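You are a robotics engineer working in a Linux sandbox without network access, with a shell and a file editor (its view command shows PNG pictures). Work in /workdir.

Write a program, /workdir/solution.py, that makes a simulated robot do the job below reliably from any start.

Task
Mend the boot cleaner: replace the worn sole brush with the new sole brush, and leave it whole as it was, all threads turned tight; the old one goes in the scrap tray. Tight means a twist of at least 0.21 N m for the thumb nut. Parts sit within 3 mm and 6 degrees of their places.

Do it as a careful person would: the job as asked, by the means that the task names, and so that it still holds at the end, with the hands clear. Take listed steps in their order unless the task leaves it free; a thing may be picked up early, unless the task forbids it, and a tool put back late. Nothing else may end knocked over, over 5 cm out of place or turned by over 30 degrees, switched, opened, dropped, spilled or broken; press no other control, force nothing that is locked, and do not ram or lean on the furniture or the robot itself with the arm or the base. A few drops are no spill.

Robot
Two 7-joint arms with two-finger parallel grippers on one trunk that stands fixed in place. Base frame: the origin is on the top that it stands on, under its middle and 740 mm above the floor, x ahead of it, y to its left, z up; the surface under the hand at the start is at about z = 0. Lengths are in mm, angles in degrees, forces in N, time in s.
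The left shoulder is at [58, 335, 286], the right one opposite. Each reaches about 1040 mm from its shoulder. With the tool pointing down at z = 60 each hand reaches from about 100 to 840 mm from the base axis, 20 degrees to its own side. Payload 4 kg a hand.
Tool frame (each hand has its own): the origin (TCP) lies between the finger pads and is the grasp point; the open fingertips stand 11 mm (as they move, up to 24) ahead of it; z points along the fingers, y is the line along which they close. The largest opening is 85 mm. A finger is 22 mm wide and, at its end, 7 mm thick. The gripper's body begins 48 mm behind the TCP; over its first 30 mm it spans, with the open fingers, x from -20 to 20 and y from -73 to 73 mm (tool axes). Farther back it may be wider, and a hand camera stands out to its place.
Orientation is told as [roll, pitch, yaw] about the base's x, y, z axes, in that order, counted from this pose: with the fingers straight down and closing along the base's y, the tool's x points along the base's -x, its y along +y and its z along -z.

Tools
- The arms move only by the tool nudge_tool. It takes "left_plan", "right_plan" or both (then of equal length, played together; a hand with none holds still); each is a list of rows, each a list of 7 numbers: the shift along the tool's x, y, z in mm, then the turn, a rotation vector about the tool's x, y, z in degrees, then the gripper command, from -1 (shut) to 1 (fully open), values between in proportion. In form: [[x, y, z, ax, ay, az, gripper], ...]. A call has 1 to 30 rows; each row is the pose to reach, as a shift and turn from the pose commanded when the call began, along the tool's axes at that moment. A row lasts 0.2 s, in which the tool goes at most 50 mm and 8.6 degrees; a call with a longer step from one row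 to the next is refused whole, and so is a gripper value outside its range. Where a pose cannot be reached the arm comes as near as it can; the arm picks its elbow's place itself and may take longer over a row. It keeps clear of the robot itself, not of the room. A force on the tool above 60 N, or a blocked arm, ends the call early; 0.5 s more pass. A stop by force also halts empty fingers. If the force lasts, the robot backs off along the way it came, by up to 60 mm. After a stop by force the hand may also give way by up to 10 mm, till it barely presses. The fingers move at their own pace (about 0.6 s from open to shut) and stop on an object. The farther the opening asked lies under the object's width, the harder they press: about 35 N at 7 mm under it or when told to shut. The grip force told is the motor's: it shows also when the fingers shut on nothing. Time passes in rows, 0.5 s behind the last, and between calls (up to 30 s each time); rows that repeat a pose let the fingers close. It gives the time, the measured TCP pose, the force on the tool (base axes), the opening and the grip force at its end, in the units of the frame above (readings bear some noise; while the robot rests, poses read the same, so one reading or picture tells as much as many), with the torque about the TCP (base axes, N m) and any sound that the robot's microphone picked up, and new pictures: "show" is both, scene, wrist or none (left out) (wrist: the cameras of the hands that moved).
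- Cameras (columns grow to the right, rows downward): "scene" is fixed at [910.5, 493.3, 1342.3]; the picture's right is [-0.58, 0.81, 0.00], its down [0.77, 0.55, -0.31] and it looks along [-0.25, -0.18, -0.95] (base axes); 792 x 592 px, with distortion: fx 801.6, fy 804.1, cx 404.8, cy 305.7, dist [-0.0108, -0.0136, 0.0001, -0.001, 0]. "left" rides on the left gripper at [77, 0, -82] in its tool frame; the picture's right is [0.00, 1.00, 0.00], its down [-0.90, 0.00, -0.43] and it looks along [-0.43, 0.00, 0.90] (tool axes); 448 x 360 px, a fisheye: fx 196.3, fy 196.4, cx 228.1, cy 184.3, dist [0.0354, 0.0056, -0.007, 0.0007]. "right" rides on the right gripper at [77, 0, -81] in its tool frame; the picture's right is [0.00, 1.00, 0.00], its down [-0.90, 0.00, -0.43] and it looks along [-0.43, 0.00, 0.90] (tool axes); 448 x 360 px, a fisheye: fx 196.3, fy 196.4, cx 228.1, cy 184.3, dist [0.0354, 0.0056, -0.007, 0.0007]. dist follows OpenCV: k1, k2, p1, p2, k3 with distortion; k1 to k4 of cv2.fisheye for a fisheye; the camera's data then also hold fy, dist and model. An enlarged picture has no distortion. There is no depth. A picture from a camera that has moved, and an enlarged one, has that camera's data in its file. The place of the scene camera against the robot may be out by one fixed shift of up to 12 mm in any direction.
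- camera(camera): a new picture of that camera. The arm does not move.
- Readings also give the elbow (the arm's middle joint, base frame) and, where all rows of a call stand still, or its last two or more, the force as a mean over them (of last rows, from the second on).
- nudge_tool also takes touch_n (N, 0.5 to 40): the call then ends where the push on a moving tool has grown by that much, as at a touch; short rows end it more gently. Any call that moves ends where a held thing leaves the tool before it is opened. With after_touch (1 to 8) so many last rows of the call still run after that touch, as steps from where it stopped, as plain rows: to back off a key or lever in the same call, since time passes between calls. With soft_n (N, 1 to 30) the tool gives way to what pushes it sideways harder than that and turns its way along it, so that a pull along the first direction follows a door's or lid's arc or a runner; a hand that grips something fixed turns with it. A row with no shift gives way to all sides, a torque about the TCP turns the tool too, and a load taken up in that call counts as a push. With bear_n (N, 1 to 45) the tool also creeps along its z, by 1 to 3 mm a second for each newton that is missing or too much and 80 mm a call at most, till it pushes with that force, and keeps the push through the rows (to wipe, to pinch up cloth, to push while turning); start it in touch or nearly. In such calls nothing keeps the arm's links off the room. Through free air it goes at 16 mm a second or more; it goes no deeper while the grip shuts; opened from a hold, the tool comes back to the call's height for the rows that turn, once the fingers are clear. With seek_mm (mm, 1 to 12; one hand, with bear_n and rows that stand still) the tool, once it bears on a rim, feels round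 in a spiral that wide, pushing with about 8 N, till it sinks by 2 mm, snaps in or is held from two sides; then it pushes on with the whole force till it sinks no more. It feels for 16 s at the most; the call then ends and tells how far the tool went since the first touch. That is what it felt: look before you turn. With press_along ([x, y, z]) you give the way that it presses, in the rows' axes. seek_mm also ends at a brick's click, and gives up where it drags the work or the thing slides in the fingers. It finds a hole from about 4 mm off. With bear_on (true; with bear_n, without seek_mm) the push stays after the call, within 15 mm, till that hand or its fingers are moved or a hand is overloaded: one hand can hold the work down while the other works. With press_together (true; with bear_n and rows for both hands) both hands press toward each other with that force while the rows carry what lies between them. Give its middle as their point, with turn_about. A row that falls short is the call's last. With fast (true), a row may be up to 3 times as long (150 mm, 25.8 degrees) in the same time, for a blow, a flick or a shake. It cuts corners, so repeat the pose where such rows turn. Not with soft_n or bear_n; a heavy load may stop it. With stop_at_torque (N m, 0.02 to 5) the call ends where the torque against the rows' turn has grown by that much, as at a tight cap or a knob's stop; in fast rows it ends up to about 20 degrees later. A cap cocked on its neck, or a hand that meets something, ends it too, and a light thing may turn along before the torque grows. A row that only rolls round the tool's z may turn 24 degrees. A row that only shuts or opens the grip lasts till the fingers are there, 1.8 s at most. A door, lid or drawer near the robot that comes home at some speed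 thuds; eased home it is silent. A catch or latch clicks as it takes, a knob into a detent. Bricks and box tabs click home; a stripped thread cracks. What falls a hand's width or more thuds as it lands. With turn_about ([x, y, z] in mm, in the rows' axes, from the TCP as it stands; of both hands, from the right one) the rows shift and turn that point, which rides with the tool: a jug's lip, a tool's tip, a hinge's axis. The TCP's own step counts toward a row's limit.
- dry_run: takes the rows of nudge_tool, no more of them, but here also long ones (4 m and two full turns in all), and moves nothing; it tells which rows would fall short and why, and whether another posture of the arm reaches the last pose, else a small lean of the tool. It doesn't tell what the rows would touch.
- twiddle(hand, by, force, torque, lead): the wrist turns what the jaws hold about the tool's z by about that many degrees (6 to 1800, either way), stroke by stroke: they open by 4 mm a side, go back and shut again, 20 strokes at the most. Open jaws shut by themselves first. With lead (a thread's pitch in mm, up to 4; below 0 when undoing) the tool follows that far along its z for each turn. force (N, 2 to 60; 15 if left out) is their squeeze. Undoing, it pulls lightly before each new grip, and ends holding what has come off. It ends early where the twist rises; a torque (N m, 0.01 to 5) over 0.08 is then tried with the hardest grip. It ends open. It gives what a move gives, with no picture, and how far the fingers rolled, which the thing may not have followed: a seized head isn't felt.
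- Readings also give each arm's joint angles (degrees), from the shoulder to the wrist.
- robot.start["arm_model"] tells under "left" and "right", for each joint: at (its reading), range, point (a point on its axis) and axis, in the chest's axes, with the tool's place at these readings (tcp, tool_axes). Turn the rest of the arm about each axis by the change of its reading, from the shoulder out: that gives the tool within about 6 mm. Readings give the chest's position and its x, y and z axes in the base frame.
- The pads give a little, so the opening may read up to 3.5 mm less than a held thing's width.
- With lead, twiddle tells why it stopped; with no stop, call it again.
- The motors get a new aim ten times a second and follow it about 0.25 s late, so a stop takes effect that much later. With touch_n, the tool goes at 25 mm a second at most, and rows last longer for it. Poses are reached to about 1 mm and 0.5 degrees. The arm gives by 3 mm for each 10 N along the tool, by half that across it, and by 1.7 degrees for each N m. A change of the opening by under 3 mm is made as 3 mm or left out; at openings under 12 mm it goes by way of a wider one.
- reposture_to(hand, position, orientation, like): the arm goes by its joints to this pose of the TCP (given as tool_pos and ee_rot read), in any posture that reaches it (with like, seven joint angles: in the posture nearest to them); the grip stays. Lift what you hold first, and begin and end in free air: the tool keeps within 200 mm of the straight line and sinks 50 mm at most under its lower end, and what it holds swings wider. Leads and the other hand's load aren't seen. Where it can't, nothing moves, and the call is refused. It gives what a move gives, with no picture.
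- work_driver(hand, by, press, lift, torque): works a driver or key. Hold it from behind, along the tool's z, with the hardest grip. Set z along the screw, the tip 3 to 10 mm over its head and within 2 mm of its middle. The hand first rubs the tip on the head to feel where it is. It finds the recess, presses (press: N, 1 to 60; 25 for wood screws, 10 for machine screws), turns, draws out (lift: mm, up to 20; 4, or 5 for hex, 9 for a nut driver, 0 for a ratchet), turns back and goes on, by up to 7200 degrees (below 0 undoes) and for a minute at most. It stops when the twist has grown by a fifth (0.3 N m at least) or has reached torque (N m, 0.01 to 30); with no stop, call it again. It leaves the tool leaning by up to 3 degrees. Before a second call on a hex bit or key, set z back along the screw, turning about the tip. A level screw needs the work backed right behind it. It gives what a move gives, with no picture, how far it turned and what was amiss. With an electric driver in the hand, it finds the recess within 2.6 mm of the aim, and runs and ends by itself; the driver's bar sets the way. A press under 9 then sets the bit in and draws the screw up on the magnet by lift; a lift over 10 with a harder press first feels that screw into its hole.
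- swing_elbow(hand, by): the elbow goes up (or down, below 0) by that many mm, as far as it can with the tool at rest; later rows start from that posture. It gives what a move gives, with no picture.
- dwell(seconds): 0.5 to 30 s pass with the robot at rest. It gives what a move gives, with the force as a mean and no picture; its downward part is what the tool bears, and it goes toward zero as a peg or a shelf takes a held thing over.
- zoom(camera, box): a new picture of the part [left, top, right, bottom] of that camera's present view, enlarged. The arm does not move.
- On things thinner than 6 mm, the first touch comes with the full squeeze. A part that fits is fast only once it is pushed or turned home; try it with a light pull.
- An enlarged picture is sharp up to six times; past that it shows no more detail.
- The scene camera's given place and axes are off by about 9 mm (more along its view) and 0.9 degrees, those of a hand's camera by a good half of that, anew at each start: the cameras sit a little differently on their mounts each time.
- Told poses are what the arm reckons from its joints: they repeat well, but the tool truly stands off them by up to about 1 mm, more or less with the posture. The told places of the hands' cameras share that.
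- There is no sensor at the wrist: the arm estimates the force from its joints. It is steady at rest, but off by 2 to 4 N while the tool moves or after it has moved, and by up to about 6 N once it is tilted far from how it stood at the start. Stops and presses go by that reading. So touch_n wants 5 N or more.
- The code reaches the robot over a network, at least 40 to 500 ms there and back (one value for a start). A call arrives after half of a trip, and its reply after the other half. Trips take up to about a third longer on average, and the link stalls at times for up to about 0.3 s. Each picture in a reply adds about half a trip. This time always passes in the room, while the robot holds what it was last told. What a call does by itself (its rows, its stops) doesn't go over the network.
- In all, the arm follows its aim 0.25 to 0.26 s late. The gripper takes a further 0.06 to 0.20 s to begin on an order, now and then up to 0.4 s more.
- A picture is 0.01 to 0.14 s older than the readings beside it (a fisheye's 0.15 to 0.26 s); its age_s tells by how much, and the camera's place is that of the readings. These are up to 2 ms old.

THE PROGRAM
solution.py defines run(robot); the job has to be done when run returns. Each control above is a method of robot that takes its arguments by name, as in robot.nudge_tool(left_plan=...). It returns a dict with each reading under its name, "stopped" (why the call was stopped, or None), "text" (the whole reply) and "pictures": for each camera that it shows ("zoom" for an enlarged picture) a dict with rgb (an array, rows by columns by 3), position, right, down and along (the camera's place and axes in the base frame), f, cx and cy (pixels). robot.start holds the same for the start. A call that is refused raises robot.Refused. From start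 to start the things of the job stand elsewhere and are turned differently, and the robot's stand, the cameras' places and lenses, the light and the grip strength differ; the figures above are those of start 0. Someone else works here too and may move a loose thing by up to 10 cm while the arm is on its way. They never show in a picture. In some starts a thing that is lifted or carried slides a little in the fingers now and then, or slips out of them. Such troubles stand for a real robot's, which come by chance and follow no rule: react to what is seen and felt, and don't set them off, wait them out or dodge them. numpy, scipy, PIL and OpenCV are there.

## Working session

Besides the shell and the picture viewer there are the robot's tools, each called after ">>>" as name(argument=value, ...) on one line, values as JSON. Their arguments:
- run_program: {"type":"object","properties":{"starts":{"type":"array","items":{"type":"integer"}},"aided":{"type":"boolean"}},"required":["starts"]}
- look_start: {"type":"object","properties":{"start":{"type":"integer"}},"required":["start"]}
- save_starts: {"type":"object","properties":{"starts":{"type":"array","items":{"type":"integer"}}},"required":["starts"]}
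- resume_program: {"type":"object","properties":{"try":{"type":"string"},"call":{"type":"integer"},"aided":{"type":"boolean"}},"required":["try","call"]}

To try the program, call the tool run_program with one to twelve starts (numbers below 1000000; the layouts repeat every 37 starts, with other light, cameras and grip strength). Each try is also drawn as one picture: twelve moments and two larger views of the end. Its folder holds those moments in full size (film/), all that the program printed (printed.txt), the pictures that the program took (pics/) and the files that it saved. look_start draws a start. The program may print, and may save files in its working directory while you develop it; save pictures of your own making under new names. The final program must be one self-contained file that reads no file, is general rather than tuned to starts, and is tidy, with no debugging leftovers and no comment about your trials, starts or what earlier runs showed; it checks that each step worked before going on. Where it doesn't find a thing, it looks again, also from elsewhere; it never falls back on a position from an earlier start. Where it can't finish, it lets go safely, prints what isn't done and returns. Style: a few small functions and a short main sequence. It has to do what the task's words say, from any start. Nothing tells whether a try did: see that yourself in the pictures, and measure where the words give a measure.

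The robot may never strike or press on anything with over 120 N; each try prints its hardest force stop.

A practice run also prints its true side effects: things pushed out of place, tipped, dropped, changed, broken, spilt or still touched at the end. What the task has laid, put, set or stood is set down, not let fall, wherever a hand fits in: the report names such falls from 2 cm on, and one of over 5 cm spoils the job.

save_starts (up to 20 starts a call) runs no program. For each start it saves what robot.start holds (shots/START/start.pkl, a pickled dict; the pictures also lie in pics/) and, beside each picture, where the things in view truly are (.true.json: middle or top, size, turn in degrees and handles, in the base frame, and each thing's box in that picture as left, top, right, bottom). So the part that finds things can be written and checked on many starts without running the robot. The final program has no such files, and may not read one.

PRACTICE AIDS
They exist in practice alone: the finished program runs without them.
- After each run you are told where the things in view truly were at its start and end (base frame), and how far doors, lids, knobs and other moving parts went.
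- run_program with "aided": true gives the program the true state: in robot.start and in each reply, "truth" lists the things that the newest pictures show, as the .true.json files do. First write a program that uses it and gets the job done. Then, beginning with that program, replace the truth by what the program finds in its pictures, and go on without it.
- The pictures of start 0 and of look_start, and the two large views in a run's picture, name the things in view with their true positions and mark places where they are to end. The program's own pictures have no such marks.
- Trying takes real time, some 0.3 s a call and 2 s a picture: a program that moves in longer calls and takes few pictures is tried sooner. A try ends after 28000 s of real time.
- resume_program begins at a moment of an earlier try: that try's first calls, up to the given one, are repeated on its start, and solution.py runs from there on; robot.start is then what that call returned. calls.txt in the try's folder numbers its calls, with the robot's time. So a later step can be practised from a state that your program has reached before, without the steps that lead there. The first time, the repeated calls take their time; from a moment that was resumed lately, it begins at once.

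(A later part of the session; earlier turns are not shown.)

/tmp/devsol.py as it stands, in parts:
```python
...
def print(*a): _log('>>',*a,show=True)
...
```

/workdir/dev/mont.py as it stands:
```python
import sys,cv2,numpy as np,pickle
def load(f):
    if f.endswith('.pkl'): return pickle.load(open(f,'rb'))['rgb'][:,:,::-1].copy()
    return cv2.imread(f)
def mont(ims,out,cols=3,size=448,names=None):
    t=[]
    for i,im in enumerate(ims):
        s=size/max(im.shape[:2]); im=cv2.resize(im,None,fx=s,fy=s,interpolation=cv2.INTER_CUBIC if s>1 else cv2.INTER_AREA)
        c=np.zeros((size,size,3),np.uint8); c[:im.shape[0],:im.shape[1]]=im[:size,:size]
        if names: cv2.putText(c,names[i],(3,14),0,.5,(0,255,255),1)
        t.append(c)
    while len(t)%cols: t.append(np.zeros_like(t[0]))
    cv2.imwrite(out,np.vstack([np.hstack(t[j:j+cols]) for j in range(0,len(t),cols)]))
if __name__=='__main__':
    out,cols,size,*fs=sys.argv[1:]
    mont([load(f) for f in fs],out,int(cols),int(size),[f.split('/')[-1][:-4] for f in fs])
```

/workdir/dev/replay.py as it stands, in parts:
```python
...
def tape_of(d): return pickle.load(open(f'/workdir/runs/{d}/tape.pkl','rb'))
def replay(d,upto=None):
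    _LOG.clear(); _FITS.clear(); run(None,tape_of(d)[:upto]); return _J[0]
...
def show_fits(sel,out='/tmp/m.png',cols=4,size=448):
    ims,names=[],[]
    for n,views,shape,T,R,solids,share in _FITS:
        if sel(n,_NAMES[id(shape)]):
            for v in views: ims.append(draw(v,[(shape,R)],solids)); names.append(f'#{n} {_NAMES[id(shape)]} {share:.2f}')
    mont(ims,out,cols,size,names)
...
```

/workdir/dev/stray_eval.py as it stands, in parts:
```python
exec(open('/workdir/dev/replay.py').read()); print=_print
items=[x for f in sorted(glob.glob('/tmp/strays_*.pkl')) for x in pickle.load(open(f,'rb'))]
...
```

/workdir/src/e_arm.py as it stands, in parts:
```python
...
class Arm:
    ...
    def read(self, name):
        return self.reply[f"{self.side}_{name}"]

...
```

```bash
cd /workdir; cat src/d_table.py src/e_arm.py; cat dev/build.py dev/replay.py dev/ed.py dev/lg.sh dev/x_drop.py; ls dev
```

```text
# ---------------------------------------------------------------- the table

CELL, TALL = 5.0, 290.0
CORNER, CELLS = np.array([-400.0, -850.0]), (320, 340)
RASTER = (CELL * grid(*map(np.arange, CELLS), [0]) + [*CORNER, 0]).reshape(*CELLS, 3)
FEET = {"left": np.array([60.0, 330.0]), "right": np.array([60.0, -330.0])}
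MAST = np.array([-55.0, 0.0])
TRUNK = [(pose(*foot), block(86, 86, 0, 340)) for foot in FEET.values()] + [
    (pose(), block(130, 96, 0, 110, x=-17)), (pose(*MAST), block(44, 44, 0, 900))]


def cell_of(points):
    cells = np.clip(np.round((points[..., :2] - CORNER) / CELL).astype(int), 0, np.subtract(CELLS, 1))
    return cells[..., 0], cells[..., 1]


def relief(solids):
    """The height of the solids over each cell."""
    heights = np.zeros(CELLS, np.float32)
    for corners in sorted((apply(T, grid(*box.T)) for T, box in solids), key=lambda corners: corners[:, 2].max()):
        cv2.fillConvexPoly(heights, cv2.convexHull(np.int32(cell_of(corners)[::-1]).T.copy()), corners[:, 2].max())
    return heights


def between_edges(steps, occupied):
    """Which lines of cells may be table and which surely are, given the long straight steps along them."""
    lines, used, edges = np.arange(len(steps)), np.flatnonzero(occupied), np.flatnonzero(steps > 300 / CELL)
    ends = np.array([edges[edges < used[0]].max(initial=0), edges[edges > used[-1]].min(initial=len(steps))])
    sure = np.where(np.abs(ends - used[[0, -1]]) < 200 / CELL, ends, used[[0, -1]])
    return [(lines > first) & (lines < last) for first, last in (ends, sure)]


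class Table:
    """Where the top is bare of unknown things, where one stands (tall), where it is surely there (firm),
    and how far each cell lies from its edges (inland)."""

    def __init__(self):
        self.bare = self.firm = self.inland = np.zeros(CELLS, bool)
        self.tall = ~self.bare

    def chart(self, views, solids):
        occupied = relief(solids) > 0
        nearby = ndimage.binary_dilation(occupied, iterations=12) & ~ndimage.binary_dilation(occupied, iterations=4)
        bare, foreign, steps = np.zeros(CELLS), np.zeros(CELLS), [0, 0]
        for view in views:
            colours = view.sample(view.project(RASTER))
            colours[hidden(view.pose[:3, 3], RASTER, solids + view.solids)] = np.nan
            change = cv2.blur(np.nan_to_num(colours - np.nanmedian(colours[nearby], axis=0), nan=9), (3, 3))
            light = change.mean(2)
            seen, tint = light < 0.8, norm(change - light[..., None], axis=2)
            like = (tint < 0.04) & (np.abs(light) < 0.5)
            bare, foreign = bare + like, foreign + (seen & ~like)
            for axis in (0, 1):
                ahead, behind = np.roll(change, 2, axis), np.roll(change, -2, axis)
                jump = norm(ahead - behind, axis=2) + 3 * (ahead - behind).std(axis=2)
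                edge = (jump > 0.15) & (jump < 3) & (np.roll(like, 3, axis) | np.roll(like, -3, axis))
                runs = ndimage.binary_opening(edge, np.ones((1, 20) if axis == 0 else (20, 1)))
                steps[axis] = np.maximum(steps[axis], runs.sum(1 - axis))
        core = ndimage.binary_erosion(occupied, iterations=3)
        maybe, sure = map(np.outer, *(between_edges(steps[axis], core.any(1 - axis)) for axis in (0, 1)))
        self.bare = maybe & ndimage.binary_opening((bare > foreign) | occupied, iterations=3)
        self.inland = CELL * ndimage.distance_transform_edt(np.pad(maybe, 1))[1:-1, 1:-1]
        self.firm = ndimage.binary_erosion(sure, iterations=6)
        self.tall = maybe & ndimage.binary_opening((bare <= foreign) & (foreign > 0), iterations=5)

    def heights(self, solids, margin=10):
        size = 1 + 2 * round(margin / CELL)
        return cv2.dilate(np.maximum(relief(solids), np.float32(TALL) * self.tall), np.ones((size, size), np.uint8))

    def room(self, solids):
        """How far each cell lies from the next one that is not bare."""
        return CELL * ndimage.distance_transform_edt(self.bare & (relief(solids) == 0))


def headroom(heights, points):
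    return (points[..., 2] - heights[cell_of(points)]).min(-1)

# ---------------------------------------------------------------- an arm

HAND_TO_TOOL, CAMERA_PLACE = np.array([-1, 1, -1] * 2), [-77, 0, 81.7]
SHOULDER, UPPER_ARM, FOREARM, WRIST = 286.0, 420.8, 314.4, 309.5
NEAREST, FARTHEST, MAX_ROLL = 250.0, 733.0, 140.0
BERTHS = [([0, 0, 0], 125.0), ([0, 0, WRIST], 155.0), (CAMERA_PLACE, 105.0)]  # from the other arm's foot


def wrist_of(T):
    return apply(T, [0, 0, WRIST])


def wrist_bend(T, out):
    """How far the wrist is bent inward for the hand pose T, with the elbow up and the wrist at out from the foot."""
    radius, height = norm(out, axis=-1), wrist_of(T)[2] - SHOULDER
    reach = np.clip(np.hypot(radius, height), NEAREST, FARTHEST)
    droop = np.arccos((FOREARM ** 2 + reach ** 2 - UPPER_ARM ** 2) / (2 * FOREARM * reach))
    return np.degrees(np.arctan2(height, radius) - droop + np.arctan2(T[2, 2], -out @ T[:2, 2] / radius))


class Arm:
    """Moves one hand, keeps the pose last commanded (aim) and takes that hand's pictures."""

    def __init__(self, robot, side):
        self.robot, self.side, self.foot, self.other_foot = robot, side, FEET[side], FEET[side] * [1, -1]
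        self.reply, self.lens, self.bias = robot.start, robot.start["pictures"][side], np.zeros(3)
        self.bias = self.lens["position"] - apply(self.pose, CAMERA_PLACE)
        self.aim, self.opening, self.camera = self.pose, 85.0, inv(self.pose) @ View(self.lens).told
        self.mount, self.calibrated, self.parked = np.eye(4), False, False
        self.load, self.hold, self.faults = None, None, 0

    def read(self, name):
        return self.reply[f"{self.side}_{name}"]

    @property
    def pose(self):
        """The hand's measured pose, shifted to agree with the places told of its camera."""
        return pose(*(self.read("tool_pos") + self.bias), *self.read("ee_rot")[::-1])

    def polar(self, T):
        """The wrist's radius and azimuth about the foot, the height of an upright hand under it,
        the roll away from a camera that points outward, and the two angles of the hand's lean."""
        out, (bank, pitch, yaw) = wrist_of(T)[:2] - self.foot, Rotation.from_matrix(T[:3, :3]).as_euler("xyz", True)
        return np.array([norm(out), bearing(out), wrist_of(T)[2] - WRIST, wrap(yaw - bearing(out) - 180), pitch, bank])

    def from_polar(self, radius, azimuth, z, roll, *lean):
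        return pose(*self.foot, z + WRIST, azimuth) @ pose(radius, 0, 0, 180 + roll, *lean) @ pose(z=-WRIST)

    def rolled(self, T, roll):
        return self.from_polar(*self.polar(levelled(T))[:3], roll)

    def strain(self, T, shifts=0, rise=0):
        """How awkward it is to work at this pose, or at shifts of it, and to rise from there; infinite if it cannot."""
        xy, z = wrist_of(T)[:2] + shifts, wrist_of(T)[2]
        out, to_mast = xy - self.foot, MAST - self.foot
        radius, bend, roll = norm(out, axis=-1), wrist_bend(T, out), np.abs(wrap(yaw_of(T) - bearing(-out.T)))
        low, high = (np.hypot(radius, level - SHOULDER) for level in (z, z + max(rise, 70)))
        past_mast = norm(np.clip(out @ to_mast / radius ** 2, 0, 1)[..., None] * out - to_mast, axis=-1)
        past_other = [norm(apply(T, point)[:2] + shifts - self.other_foot, axis=-1) - room for point, room in BERTHS]
        margins = np.array([low - NEAREST, FARTHEST - high, past_mast - 85, np.min(past_other, axis=0)])
        able = (margins > 0).all(0) & (roll < MAX_ROLL) & (xy[..., 0] > -30) & (0.4 * tilt_of(T) < bend) & (bend < 110)
        return np.where(able, 100 * self.faults + 0.15 * roll + np.maximum(45 - margins, 0).sum(0), np.inf)

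    def ceiling(self, T):
        """The greatest height that the hand reaches at this place."""
        return SHOULDER - WRIST * T[2, 2] + np.sqrt(np.clip(FARTHEST ** 2 - self.polar(T)[0] ** 2, 0, 500 ** 2))

    def past_other_arm(self, T):
        for point, room in BERTHS:
            away = apply(T, point)[:2] - self.other_foot
            T = pose(*away * max(room / norm(away) - 1, 0)) @ T
        return T

    def within_reach(self, T):
        """An upright pose, moved clear of the other arm and toward or away from the foot as far as need be."""
        radius, azimuth, z, roll = self.polar(self.past_other_arm(levelled(T)))[:4]
        limits = np.square([NEAREST + 8, FARTHEST - 8]) - (z + WRIST - SHOULDER) ** 2
        radius = np.clip(radius, *np.sqrt(np.maximum(limits, 200 ** 2)))
        return self.from_polar(radius, azimuth, z, np.clip(roll, -MAX_ROLL, MAX_ROLL))

    def play(self, rows, **options):
        """Runs rows of (step from the aim, opening); tells whether a touch or a twist ended them."""
        plan = [[*map(float, d * HAND_TO_TOOL), float(min(opening / 42.5 - 1, 1))] for d, opening in rows]
        self.reply = self.robot.nudge_tool(**{f"{self.side}_plan": plan}, **options)
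        stopped, steps = self.reply["stopped"] or "", np.array([np.zeros(6)] + [d for d, _ in rows])
        touched = "force on the tool changed" in stopped or "torque grew" in stopped
        ends = np.linspace(steps[:-1], steps[1:], 400).reshape(-1, 6) if touched else steps[-1:]
        misses = ends - step_between(self.aim, self.pose)
        misses = norm(np.c_[misses[:, :3], wrap(misses[:, 3:])], axis=1)
        astray = misses.min() > 8 or stopped and not touched
        fell_short = astray or "out of reach" in self.reply["text"]
        self.aim = self.pose if fell_short else self.aim @ step(ends[misses.argmin()])
        self.opening = rows[-1][1]
        if part := self.load:
            part.pose = self.aim @ self.hold
            if self.read("opening") < part.shape.width - 10:
                self.load, part.astray = None, True
                raise Setback(f"the {part.name} slipped from the fingers")
        if astray and steps.any():
            self.faults += 1
            raise Setback(f"the {self.side} arm did not get where it was sent")
        return touched

    def follow(self, poses, pace=45.0, **options):
        """Goes through the poses at pace mm a row at most; tells whether it was stopped."""
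        rows = [self.aim]
        for T in poses:
            last, d = rows[-1], step_between(rows[-1], T)
            count = int(max(norm(d[:3]) / pace, norm(d[3:]) / 8)) + 1
            rows += [last @ step(d * (i + 1) / count) for i in range(count)]
        return any(self.play([(step_between(self.aim, T), self.opening) for T in rows[i:i + 21]], **options)
                   for i in range(1, len(rows), 21))

    def feel(self, T, force=6.0, pace=45.0):
        """Goes straight to T unless it touches something first; tells whether it did."""
        return self.follow([T], pace, touch_n=force)

    def seek(self):
        """Bears on the rim that holds the load up and feels round for the way in."""
        still = [[0, 0, 0, 0, 0, 0, self.opening / 42.5 - 1]] * 2
        self.reply = self.robot.nudge_tool(**{f"{self.side}_plan": still}, bear_n=10, seek_mm=4)
        self.aim = self.pose

    def set_opening(self, opening):
        self.play([(np.zeros(6), opening)])

    def rise(self, height):
        """Feels its way straight up, as far as the arm reaches."""
        self.feel(raised(self.aim, np.clip(self.ceiling(self.aim) - self.aim[2, 3], 0, height)), 15)

    def let_go(self, shape):
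        self.load = None
        self.set_opening(min(shape.width + 18, 85))
        self.rise(30)

    def set_down(self):
        """Lowers the load, however it is held, till it touches and lets go."""
        part = self.load
        self.feel(at_height(self.aim, 0), pace=1.5)
        self.let_go(part.shape)
        part.astray = True

    def arc(self, goal):
        """Poses on the way round the foot to the goal; the wrist stays off its stop."""
        start, end = self.polar(self.aim), self.polar(goal)
        wrist = -np.sign(self.foot[1]) * self.read("joint angles")[6]
        start[3] = wrist + wrap(start[3] - wrist)
        change = end - start
        length = norm([change[0], np.radians(change[1]) * max(start[0], end[0]), change[2]])
        count = int(max(length / 42, norm([change[1] + change[3], *change[4:]]) / 7.5)) + 1
        return [self.past_other_arm(self.from_polar(*(start + change * i / count))) for i in range(count + 1)]

    def raise_elbow(self):
        """Swings the elbow back over the line from shoulder to hand when it has drifted aside."""
        aside = apply(inv(pose(*self.foot, 0, self.polar(self.aim)[1])), self.read("elbow"))[1]
        if abs(aside) > 100:
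            self.reply = self.robot.swing_elbow(hand=self.side, by=200)

    def unwind(self):
        """Takes the arm to its plain posture at the pose where it stands."""
        try:
            self.reply = self.robot.reposture_to(
                hand=self.side, position=[*map(float, self.aim[:3, 3] - self.bias)],
                orientation=[0.0, 0.0, float(yaw_of(self.aim))], like=[0, 20, 0, 55, 0, 105, 0])
            self.aim = self.pose
        except self.robot.Refused as reason:
            print(f"the {self.side} arm keeps its posture: {reason}")

    def park(self, parked):
        """Raises the hand out of the other arm's way, or brings it back down."""
        ready = self.from_polar(360, 0, 480, 0)
        if parked != self.parked:
            self.follow(self.arc(ready) + [self.from_polar(330, 0, 660, 0) @ pose(pitch=40)] if parked else [ready])
            self.parked = parked

    def view(self, points=None):
        """A picture from the hand's camera, enlarged round the points if there are any."""
        if points is None:
            picture = self.robot.camera(camera=self.side)["pictures"][self.side]
        else:
            whole = View(self.lens)
            whole.pose = self.pose @ self.camera @ self.mount
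            pixels = np.clip(whole.project(points), [70, 14], [378, 330])
            middle, half = (pixels.max(0) + pixels.min(0)) / 2, np.maximum(np.ptp(pixels, axis=0) / 2 + 14, 38)
            box = np.clip(np.r_[middle - half, middle + half], 0, [448, 360] * 2)
            picture = self.robot.zoom(camera=self.side, box=[int(edge) for edge in box])["pictures"]["zoom"]
        view = View(picture, self.mount)
        self.aim = pose(*((view.told @ inv(self.camera)) - self.aim)[:3, 3]) @ self.aim
        view.solids = [(self.aim, box) for box in hand_blocks(self.read("opening"))]
        return view
"""build.py [final] [stop=N] [at=N] [tape files...] [extra=file]"""
import sys,glob
src=''.join(open(f).read().rstrip('\n')+'\n\n' for f in sorted(glob.glob('/workdir/src/[a-z]_*.py'))).rstrip('\n')+'\n'
def dev(args=[]):
    o=dict(a.split('=') for a in args if '=' in a)
    return src+f"\n_STOP={o.get('stop',99999)};_AT={o.get('at',0)};_TAPES={['/workdir/runs/'+a+'/tape.pkl' for a in args if '=' not in a]}\n"+(open(o['extra']).read() if 'extra' in o else '')+open('/workdir/dev/hook.py').read()
if __name__=='__main__':
    open('/workdir/solution.py','w').write(src if 'final' in sys.argv else dev(sys.argv[1:]))
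"""exec me; replay(run_dir) runs the present source on a recorded tape."""
import sys,pickle,glob,time
sys.path.insert(0,'/workdir/dev')
from mont import mont
import build
open('/tmp/devsol.py','w').write(build.dev())
exec(compile(build.dev(),'/tmp/devsol.py','exec'))
def tape_of(d): return pickle.load(open(f'/workdir/runs/{d}/tape.pkl','rb'))
def replay(d,upto=None):
    _LOG.clear(); _FITS.clear(); run(None,tape_of(d)[:upto]); return _J[0]
def draw(view,items,solids=[],k=1.5):
    im=cv2.resize(view.lens['rgb'][:,:,::-1].copy(),None,fx=k,fy=k,interpolation=cv2.INTER_CUBIC)
    for shape,T in items:
        for o in shape.outlines:
            P=apply(T,o.silhouette(apply(inv(T),view.pose[:3,3]))); h=hidden(view.pose[:3,3],P,solids+view.solids+[(T,b) for b in shape.blocks])
            for u,hh in zip(view.project(P),h):
                if np.abs(u).max()<5000: cv2.circle(im,tuple(np.round(((u+.5)*k-.5)*16).astype(int)),20,(255,120,0) if hh else (255,0,255),-1,cv2.LINE_AA,4)
    return im
def show_fits(sel,out='/tmp/m.png',cols=4,size=448):
    ims,names=[],[]
    for n,views,shape,T,R,solids,share in _FITS:
        if sel(n,_NAMES[id(shape)]):
            for v in views: ims.append(draw(v,[(shape,R)],solids)); names.append(f'#{n} {_NAMES[id(shape)]} {share:.2f}')
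    mont(ims,out,cols,size,names)
def chart(job):
    im=np.zeros((*CELLS,3),np.uint8); im[job.table.bare]=(150,150,150); im[job.table.tall]=(0,0,200)
    im[relief(job.solids())>0]=(0,160,0)
    im[relief([(t.spot,b) for t in job.things if t.spot is not None for b in t.shape.blocks])>0]=(0,220,255)
    return im[::-1,::-1].copy()
def sub(f,a,b):
    s=open('/workdir/src/'+f).read(); assert s.count(a)==1,(f,a,s.count(a)); open('/workdir/src/'+f,'w').write(s.replace(a,b))
def swap(f,start,end,new):
    s=open('/workdir/src/'+f).read(); assert s.count(start)==1,(f,start); i=s.index(start); j=s.index(end,i) if end else len(s)
    open('/workdir/src/'+f,'w').write(s[:i]+new+s[j:])
#!/bin/bash
# lg.sh run from to : log lines between calls
awk -v a=$2 -v b=$3 '/^  #/{n=substr($1,2)+0} n>=a&&n<=b' /workdir/runs/$1/log.txt | grep -v '^  #[0-9]* zoom' | sed -e "s/'touch_n': //; s/The call was stopped//; s/  */ /g; s/\[ /[/g" | cut -c1-${4:-170}
_rng=np.random.default_rng(_STOP); _left={NUT:2,SIDE_BRUSH:2}; _place=Job.place; ATTEMPTS=16
def _drop(s,part,support,seat):
    arm=s.arm
    if _left.get(part.shape) and not support and s.new.pose[0,3]<850:
        _left[part.shape]-=1
        s.travel(raised(levelled(seat@inv(arm.hold)),60 if part.shape is NUT else 32))
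        with suppress(Setback): arm.follow([arm.aim@pose(pitch=_rng.uniform(-25,60 if part.shape is NUT else 35),roll=_rng.uniform(-25,25))])
        _log('DROP',part.name); arm.set_opening(85); arm.load=None; part.astray=True
        raise Setback('drop '+part.name[:4])
    _place(s,part,support,seat)
Job.place=_drop
_run0=run
def run(robot):
    if [x for x in robot.start['truth'] if x['name']=='new sole brush' and x['centre'][0]>850]: return _run0(robot)
    global _rng; _rng=np.random.default_rng(_STOP+int(abs(robot.start['truth'][0]['centre'][0])))
    job=Job(robot); job.survey(job.base)
    for w,p in ((job.take_off,job.nuts[0]),(job.lay_down,job.sides[0])):
        try: job.persist(w,p)
        except (Unfinished,robot.Refused) as e: print('FAILED',e); p.pose=pose(-300,-800)
    job.withdraw()
build.py
cam.py
ed.py
events.py
hook.py
lg.sh
lib0.py
lib1.py
mkset.py
mont.py
off.py
plans.py
replay.py
sec.sh
stray_eval.py
stray_set.py
strays.py
t12.py
tune.py
why.sh
x_drop.py
x_dry.py
```

```bash
cd /workdir; cat dev/hook.py dev/events.py; dev/lg.sh 031_start31 168 215 220; ls runs/030_start33 runs/031_start31
```

```text
# ======== development hooks ========
import pickle as _pk, os as _os, sys as _sys, time as _time, traceback as _tb, glob as _glob
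np.set_printoptions(precision=1, suppress=True, linewidth=220)
_LOG=[]; _LIVE=[True]
def _log(*a,show=False):
    s=' '.join(map(str,a)); _LOG.append(s)
    if show and _LIVE[0]: _print(s)
_print=print
def print(*a): _log('>>',*a,show=True)
def _brief(T): return np.r_[T[:3,3],yaw_of(T),Rotation.from_matrix(T[:3,:3]).as_euler('xyz',degrees=True)[[1,0]]]
def _pack(r):
    r=dict(r); r['pictures']={k:{**p,'rgb':cv2.imencode('.png',p['rgb'])[1]} for k,p in (r.get('pictures') or {}).items()}; return r
def _unpack(r):
    r=dict(r); r['pictures']={k:{**p,'rgb':cv2.imdecode(p['rgb'],1)} for k,p in r['pictures'].items()}; return r
def _short(x):
    import re
    x=re.sub(r'stopped in row (\d+) \(\w+ hand\): ',r'STOP\1 ',x); x=re.sub('the force on the tool changed by as much as was asked.*','touch',x)
    return x.replace('; the commanded pose is now the measured one','').replace(' tool went since the first touch','')[:400]
class _End(BaseException): pass
class _Robot:
    def __init__(s,robot,tape):
        s.robot,s.tape,s.rec=robot,tape,[]; s.Refused=robot.Refused if robot else RuntimeError
        s.start=_unpack(tape[0][2]) if tape else robot.start; s.rec.append(('start',{},_pack(s.start))); s.last=s.start; s.truth=[]
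        _LIVE[0]=not tape
    def __getattr__(s,name):
        def f(**kw):
            n=len(s.rec)
            if n<len(s.tape):
                if s.tape[n][0]!=name: _log('TAPE MISMATCH',n,name,s.tape[n][0],show=True); raise _End()
                r=_unpack(s.tape[n][2]); s.rec.append(s.tape[n])
            else:
                if s.robot is None or n>_STOP: raise _End()
                _LIVE[0]=True
                r=getattr(s.robot,name)(**kw); s.rec.append((name,kw,_pack(r)))
            s.last=r if 'time' in r else s.last; s.truth=r.get('truth') or s.truth
            side=kw.get('hand') or ('left' if 'left_plan' in kw else 'right' if 'right_plan' in kw else None)
            if side:
                g=lambda k:np.array(r[f'{side}_{k}']); q=g('joint angles')
                extra=[_short(x) for x in r['text'].split('\n') if not x.startswith(('left_','right_','chest','time')) and 'joints allow' not in x]
                opt={k:v for k,v in kw.items() if 'plan' not in k and k!='hand'}
                _log(f"  #{n} {side[0]} {name if name!='nudge_tool' else len(kw[side+'_plan'])} {opt or ''} t{r['time']} p{g('tool_pos')} r{g('ee_rot')} F{g('ft_force')} Tz{g('torque')[2]} o{g('opening')}/{g('grip_force')} q3,7 {q[2]:.0f},{q[6]:.0f}",extra or '')
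            else: _log(f'  #{n} {name} {kw}')
            return r
        return f
_FITS=[]
def _wrap(cls,name,fmt):
    old=getattr(cls,name)
    def f(self,*a,**k):
        _log(f'{name}',fmt(self,*a,**k) if fmt else ''); return old(self,*a,**k)
    f.__name__=name; setattr(cls,name,f)
for _n in ('pick','place','move','take_off','put_on','recover','track_down','fetch','turn_up','sits','locate','hand_over','find'):
    if hasattr(Job,_n): _wrap(Job,_n,lambda s,*a,**k:' '.join(x.name for x in a if isinstance(x,Thing)))
_NAMES={id(v):k for k,v in list(globals().items()) if isinstance(v,Shape)}
_refine=refine
def refine(views,shape,T,freedom,solids,*a,**k):
    R,share=_refine(views,shape,T,freedom,solids,*a,**k); n=len(_R[0].rec)-1
    _FITS.append((n,views,shape,T,R,solids,share))
    _log(f'    fit#{n} {_NAMES[id(shape)]} {_brief(R)} share {share:.2f}'); return R,share
_calibrate=calibrate
def calibrate(*a):
    m,T,e=_calibrate(*a); _log('    calib',np.round(step_between(np.eye(4),m),2).tolist(),_brief(T),f'{e:.2f}'); return m,T,e
_mh=Job.measure_hold
def _measure_hold(s,*a):
    h=s.arm.hold; r=_mh(s,*a); _log('    hold change',step_between(np.eye(4),s.arm.hold@inv(h)),'now',_brief(s.arm.hold)); return r
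Job.measure_hold=_measure_hold
_lo=Job.lower
def _lower(s,hand,*a):
    r=_lo(s,hand,*a); _log('    lowered',s.arm.load.name,'off',step_between(hand,s.arm.pose)); return r
Job.lower=_lower
_rp=resting_pose
def resting_pose(views,shape,place,solids):
    T,o=_rp(views,shape,place,solids); _STRAYS.append((views,shape,place,solids,T,o))
    _log('    rest',apply(T,shape.corners.mean(0)),'tilt',round(tilt_of(T)),'yaw',round(yaw_of(T)),'xz',T[2,0].round(1),f'overlap {o:.2f}','| true',[(x['centre'],x.get('tilt'),x['yaw']) for x in _R[0].truth if x['name']==('thumb nut' if shape is NUT else 'side brush') and norm(np.array(x['centre'][:2])-place[:2])<70]); return T,o
_STRAYS=[]
_R=[None]; _J=[None]; _init=Job.__init__
def _ji(s,r): _init(s,r); _J[0]=s
Job.__init__=_ji
_run=run
def run(robot,tape=None):
    if tape is None:
        tape=[]
        if robot.start['time']>0:
            for f in _TAPES:
                t=_pk.load(open(f,'rb'))
                k=[i for i,x in enumerate(t) if abs(x[2].get('time',0)-robot.start['time'])<.3 and np.allclose(x[2]['left_tool_pos']+x[2]['right_tool_pos'],robot.start['left_tool_pos']+robot.start['right_tool_pos'],atol=1.5)]
                if k: tape=t[:(_AT if _AT else k[0])+1]; break
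            else: _print('no tape'); return
    r=_R[0]=_Robot(robot,tape); t0=_time.process_time()
    try: _run(r)
    except _End: pass
    except Exception: _log(_tb.format_exc(),show=True)
    finally:
        _log(f'calls {len(r.rec)-1} time {r.last["time"]} cpu {_time.process_time()-t0:.0f}',show=True)
        if robot is not None:
            _pk.dump(r.rec,open('tape.pkl','wb')); open('log.txt','w').write('\n'.join(_LOG)+'\n')
"""events.py runs... : things that moved without being held, slides and losses"""
import pickle,sys,numpy as np
from scipy.spatial.transform import Rotation as Ro
np.set_printoptions(precision=0,suppress=True,linewidth=200)
for d in sys.argv[1:]:
    t=pickle.load(open(f'{d}/tape.pkl','rb')); known={}; prev={}; last=None
    for n,(nm,kw,r) in enumerate(t):
        if 'time' not in r: continue
        hands={s:np.array(r[s+'_tool_pos']) for s in('left','right')}
        grip=lambda q,p:[s for s in hands if q[s+'_grip_force']>10 and np.linalg.norm(np.array(q[s+'_tool_pos'])-p)<60 and abs(q[s+'_opening']-x['size'][1])<4 and not (x['name']=='worn sole brush' and p[2]<30 and 0)]
        for x in r.get('truth') or []:
            p=np.array(x.get('centre') or x['top']); K=known.setdefault(x['name'],[]); twin=x['name'] in('thumb nut','side brush')
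            v=np.r_[p,x.get('tilt',0)]
            same=[y for y in r['truth'] if y['name']==x['name']]
            i=same.index(x) if len(same)==(2 if twin else 1) else (int(np.argmin([np.linalg.norm(k[0]-v) for k in K])) if K else 0)
            while len(K)<=i: K.append((v,r))
            old,q=K[i]; K[i]=(v,r); g0,g1=grip(q,old[:3]),grip(r,p)
            if g0 and g1:
                loc=lambda q,v:np.r_[Ro.from_euler('xyz',q[g0[0]+'_ee_rot'],degrees=True).inv().apply(v[:3]-q[g0[0]+'_tool_pos']),v[3]]
                if np.linalg.norm(loc(r,v)-loc(q,old))>2.6 and not (x['name']=='thumb nut' and len(kw.get(g0[0]+'_plan',[]))==19): print(d[-11:],n,'slide',x['name'],loc(q,old),loc(r,v),'z',round(p[2]),(r['stopped'] or '')[:60])
            elif np.linalg.norm(v-old)>(8 if x['name']=='thumb nut' and not g0 else 4): print(d[-11:],n,'LOST' if g0 else 'shifted' if g1 else 'MOVED',x['name'],old,v,'t',r['time'],(r['stopped'] or '')[:90])
 #168 r 1 {15} t464.2 p[375.8 -296.6 59.3] r[0. -0.1 -91.1] F[1.1 -0.8 -0.7] Tz-0.1 o68.5/0.0 q3,7 -9,72 
locate scrap tray
 #169 r 9 t466.6 p[375.4 -297. 179.6] r[0. -0.1 -91. ] F[-0.2 -0.1 0.6] Tz-0.04 o68.5/0.0 q3,7 -15,78 
 fit#170 TRAY [375.1 -280.4 0. 89. 0. 0. ] share 0.96
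move new sole brush base
locate base
 #171 r 18 t471.0 p[173.4 59. 178.8] r[0.2 -0.1 -80.7] F[1.3 -1.5 1.5] Tz-0.04 o68.5/0.1 q3,7 -27,12 
 fit#172 BASE [170.6 73.3 0. -80.9 0. 0. ] share 0.99
pick new sole brush
locate new sole brush
 #173 r 14 t474.7 p[429.3 181.9 155.4] r[0.1 0. -89.1] F[0.4 0.4 0.9] Tz-0.04 o74.2/0.0 q3,7 -20,28 
 fit#174 NEW_BRUSH [426.2 197.6 0. -89.1 0. 0. ] share 1.00
 #175 r 9 t477.2 p[427.5 183.4 71.4] r[0.1 0. -89.1] F[1.3 -0.3 0.2] Tz0.09 o74.2/0.0 q3,7 -19,26 
 #176 r 2 {6.0} t479.6 p[427.7 182.8 24.2] r[0.1 -0.1 -89.1] F[2. -0.5 -0.2] Tz-0.02 o74.2/0.1 q3,7 -18,26 
 #177 r 1 t480.8 p[427.2 183.3 25.5] r[0.2 -0.1 -89.1] F[0.4 -1.1 1.9] Tz-0.09 o49.9/39.3 q3,7 -18,26 
 fit#178 NEW_BRUSH [426.2 197.1 -0. -89.8 0. 0. ] share 0.56
 fit#178 NEW_BRUSH [426.3 195. 7.6 -89.8 0. 0. ] share 0.75
 fit#178 NEW_BRUSH [426.9 195.3 8.2 -89.8 -2.5 -0. ] share 0.76
 hold change [2.6 -0.3 6.8 0. -0. -0.8] now [-12.4 -0.1 -18.2 -0.8 0. 0. ]
 #179 r 4 {7} t482.4 p[427.7 183.3 31.8] r[0.1 -0.1 -89.1] F[1.1 0.7 -0.9] Tz-0.15 o49.9/38.6 q3,7 -18,26 
 #180 r 1 {12} t483.3 p[427.6 183.1 39.5] r[0.1 -0.1 -89.1] F[1. -0.4 -0.3] Tz0.04 o49.9/38.5 q3,7 -18,26 
place new sole brush base
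 #181 r 21 t488.2 p[173.8 61.3 154.4] r[0. -0.4 -80. ] F[2. -0.2 -1.9] Tz-0.21 o49.9/38.7 q3,7 -26,12 
 #182 r 4 t489.6 p[174. 61.5 154.4] r[0. -0.4 -80. ] F[1.9 -0.2 -1.9] Tz-0.21 o49.9/39.0 q3,7 -26,12 
 fit#183 NEW_BRUSH [170.1 72.6 138.4 -81.3 0. 0. ] share 0.72
 fit#183 NEW_BRUSH [171.3 74.7 131.7 -81.3 0. 0. ] share 0.77
 fit#183 NEW_BRUSH [171.2 73.7 137.5 -81.3 -3.2 -0. ] share 0.76
 hold change [0.5 -1.2 2. 0. 0. -0.4] now [-12. -1.3 -16.3 -1.2 0. 0. ]
 #184 r 2 t490.8 p[173.6 63.1 154.2] r[0.5 -0.1 -79.5] F[0.9 -0.8 -1. ] Tz0.08 o49.9/38.4 q3,7 -26,12 
 #185 r 3 {6.0} t496.2 p[174.1 61.9 44.8] r[0.4 -0.2 -79.6] F[1.6 -1.8 1.1] Tz0.04 o49.9/39.1 q3,7 -19,5 ['STOP3 touch']
 #186 r 2 {'bear_n': 10, 'seek_mm': 4} t501.5 p[173.6 60.5 39.3] r[0.1 0. -80. ] F[1.4 -2.8 1.9] Tz0.06 o49.9/38.4 q3,7 -19,5 ['the right: [-0.5, -1.4, -5.7]', 'STOP2 it sank and bears again, or is held from two sides']
 #187 r 1 {6.0} t502.6 p[173.6 60.5 39.2] r[0.1 0.1 -80. ] F[1.4 -2. 1.6] Tz0.09 o49.9/39.0 q3,7 -19,5 ['STOP1 touch']
 #188 r 2 {'bear_n': 10, 'seek_mm': 4} t519.8 p[173.3 59.8 37.4] r[0.3 -0.8 -80.4] F[-0.4 -0.3 7.7] Tz0.3 o49.9/38.5 q3,7 -19,4 ['the right: [-0.2, -0.5, -1.6]']
 #189 r 1 {6.0} t520.6 p[173.3 59.7 37.3] r[0.3 -0.7 -80.4] F[-0.8 -0.2 10. ] Tz0.42 o49.9/38.6 q3,7 -19,4 
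 #190 r 12 {6.0} t521.6 p[173.3 59.4 37.5] r[0.2 -0.6 -80.5] F[0.9 0.2 0.8] Tz0.27 o49.9/39.1 q3,7 -19,4 ['STOP2 touch']
 #191 r 2 {'bear_n': 10, 'seek_mm': 4} t538.6 p[172.9 60.6 35.6] r[0.3 0.8 -80.4] F[3.2 -0.2 5.4] Tz0.34 o49.9/38.8 q3,7 -19,4 ['the right: [-0.4, 1.3, -1.6]']
 #192 r 11 {6.0} t539.7 p[173. 60.4 35.7] r[0.1 0.9 -80.4] F[1.7 -0.7 0.2] Tz0.35 o49.9/38.6 q3,7 -19,4 ['STOP3 touch']
 #193 r 2 {'bear_n': 10, 'seek_mm': 4} t548.5 p[173.4 60.7 35.3] r[-0.3 0.6 -81.7] F[1.2 -2.1 1.7] Tz0.44 o50.6/38.5 q3,7 -19,4 ['the right: [0.4, 0.2, -0.3]', 'stops so far: 1, the hardest at 60 N', 'STOP2 the force on 
 #194 r 11 {6.0} t549.8 p[173.3 60.7 35.2] r[-0.2 0.5 -81.6] F[1.3 -1.4 1.3] Tz0.29 o50.6/38.6 q3,7 -19,3 ['stops so far: 1, the hardest at 60 N', 'STOP4 touch']
 lowered new sole brush off [1.6 -1.6 5.3 -0.2 0.5 -1.9]
 #195 r 3 {15} t555.0 p[174.2 61.1 151.4] r[-0.2 0.5 -82.6] F[0.4 -0.6 -1.1] Tz-0.22 o50.6/39.7 q3,7 -26,10 ['stops so far: 1, the hardest at 60 N']
>> the new sole brush did not come down on its place; trying again
move new sole brush base
place new sole brush
 #196 r 18 t559.5 p[23.4 155.6 46.2] r[-0.1 -0.2 -89.6] F[1.5 -0.7 0. ] Tz0.0 o50.6/39.5 q3,7 -19,-21 ['stops so far: 1, the hardest at 60 N']
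 fit#197 NEW_BRUSH [20. 165. 30. -90. 0. 0.] share 0.00
 fit#197 NEW_BRUSH [18.8 169.7 20.5 -89.6 0. 0. ] share 0.56
 fit#197 NEW_BRUSH [24.2 168.6 25.4 -89.6 -1.5 0.2] share 0.82
 hold change [-2.2 2.9 -4.6 0.1 -1.5 0.4] now [-13.8 1.6 -21.2 -0.7 -1.5 0.2]
 #198 r 2 t560.7 p[20. 151.8 46.6] r[-0.4 1.3 -90.1] F[2.5 0.6 -1.2] Tz-0.02 o50.6/38.9 q3,7 -19,-22 ['stops so far: 1, the hardest at 60 N']
 #199 r 1 {6.0} t562.0 p[19.4 151.7 27.5] r[-0.4 1.2 -90.1] F[1.3 -1.5 -1.6] Tz0.23 o50.6/39.5 q3,7 -18,-23 ['stops so far: 1, the hardest at 60 N']
 #200 r 12 {6.0} t564.0 p[19.7 152.3 21.6] r[-0.3 1. -90.1] F[1. -0.8 1.9] Tz0.12 o50.6/39.1 q3,7 -18,-23 ['stops so far: 1, the hardest at 60 N', 'STOP7 touch']
 lowered new sole brush off [-0.9 0.5 1.1 -0.1 -0.5 -0.8]
 #201 r 1 t565.1 p[19.7 152.2 21.6] r[-0.3 1. -90.1] F[0.5 -1.3 1.3] Tz0.14 o68.5/0.1 q3,7 -18,-23 ['stops so far: 1, the hardest at 60 N']
 #202 r 1 {15} t566.9 p[18.9 152.1 51.6] r[-0.3 1. -90.1] F[1.8 0. -0.6] Tz-0.19 o68.5/0.1 q3,7 -19,-22 ['stops so far: 1, the hardest at 60 N']
locate base
 #203 r 12 t569.9 p[172.5 58.8 179.5] r[-0.2 -0.2 -81.6] F[0.5 -0.3 0.7] Tz0.02 o68.5/0.1 q3,7 -29,11 ['stops so far: 1, the hardest at 60 N']
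 fit#204 BASE [170.7 73.1 0. -81.1 0. 0. ] share 0.99
pick new sole brush
locate new sole brush
 #205 r 11 t573.1 p[22.1 152.2 154.5] r[-0.1 -0.2 -90.6] F[0.6 -1.1 0.6] Tz0.07 o74.2/0.1 q3,7 -25,-19 ['stops so far: 1, the hardest at 60 N']
 fit#206 NEW_BRUSH [19.5 165.2 0. -90.2 0. 0. ] share 1.00
 #207 r 9 t575.6 p[20. 151.2 71. ] r[-0.1 -0.2 -90.6] F[2.1 -2.3 0.1] Tz0.05 o74.2/0.1 q3,7 -22,-22 ['stops so far: 1, the hardest at 60 N']
 #208 r 2 {6.0} t578.2 p[19.8 150.4 24.8] r[-0.1 -0.2 -90.6] F[1.6 -0.5 -0.3] Tz0.18 o74.2/0.0 q3,7 -19,-24 ['stops so far: 1, the hardest at 60 N']
 #209 r 1 t579.4 p[20. 150.5 24.7] r[-0.1 -0.2 -90.6] F[1.6 -0.6 -0.1] Tz0.19 o50.6/38.7 q3,7 -19,-24 ['stops so far: 1, the hardest at 60 N']
 fit#210 NEW_BRUSH [21.1 166. -0.4 -90.7 0. 0. ] share 1.00
 fit#210 NEW_BRUSH [20.2 164.6 4.3 -90.6 0. 0. ] share 0.77
 fit#210 NEW_BRUSH [19.3 163.6 7.5 -90.6 0.4 -0. ] share 0.75
 hold change [-1.1 1.6 -0.5 -0. -0. -0.5] now [-16.1 1.7 -25.5 -0.5 0. 0. ]
 #211 r 4 {7} t581.0 p[19.6 151. 32.5] r[-0.1 -0.2 -90.6] F[2. -0.2 -2.8] Tz-0.14 o50.6/38.7 q3,7 -20,-24 ['stops so far: 1, the hardest at 60 N']
 #212 r 1 {12} t581.8 p[19.7 150.8 40. ] r[-0.1 -0.2 -90.6] F[2.2 -0.6 -1.3] Tz-0.14 o50.6/38.7 q3,7 -20,-24 ['stops so far: 1, the hardest at 60 N']
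place new sole brush base
 #213 r 19 t586.2 p[171. 56.6 163.1] r[0.1 -0.2 -81.2] F[2.7 -0.2 -1.8] Tz0.09 o50.6/38.8 q3,7 -28,10 ['stops so far: 1, the hardest at 60 N']
 fit#214 NEW_BRUSH [169.5 71.9 138. -81.5 0. 0. ] share 1.00
 fit#214 NEW_BRUSH [169.5 71.9 138. -81.5 0. 0. ] share 1.00
 fit#214 NEW_BRUSH [169.5 71.9 138. -81.5 0. -0. ] share 1.00
 hold change [-0.2 -0.3 0.1 0. -0. -0.4] now [-16.2 1.5 -25.4 -0.9 0. 0. ]
 #215 r 2 t587.4 p[172.7 57.6 162.7] r[0. -0.2 -81.2] F[1.7 -0.9 -1.5] Tz-0.08 o50.6/38.6 q3,7 -28,10 ['stops so far: 1, the hardest at 60 N']
runs/030_start33:
calls.txt
film
film.png
pics
printed.txt
solution.py

runs/031_start31:
calls.txt
film
film.png
log.txt
pics
printed.txt
solution.py
tape.pkl
```

```bash
cd /workdir; cat > /tmp/a.py <<'E'
exec(open('/workdir/dev/replay.py').read())
t=tape_of('031_start31'); print('truth' in t[178][2])
for n in (174,178,183,197,206,210,214):
    print(n,[ (x['centre'],x['yaw'],x.get('tilt')) for x in t[n][2].get('truth',[]) if x['name']=='new sole brush'])
replay('031_start31',216)
show_fits(lambda n,s:n in(178,183,210),cols=3,size=520)
E
python3 /tmp/a.py
```

```text
>> True
>> 174 [([426.0, 197.0, 20.0], -88.0, 0)]
>> 178 [([427.0, 197.0, 20.0], -89.0, 0)]
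>> 183 [([171.0, 75.0, 149.0], -80.0, 0)]
>> 197 [([23.0, 168.0, 44.0], -89.0, 1)]
>> 206 [([19.0, 165.0, 20.0], -89.0, 0)]
>> 210 [([20.0, 165.0, 20.0], -90.0, 0)]
>> 214 [([168.0, 71.0, 158.0], -80.0, 0)]
```

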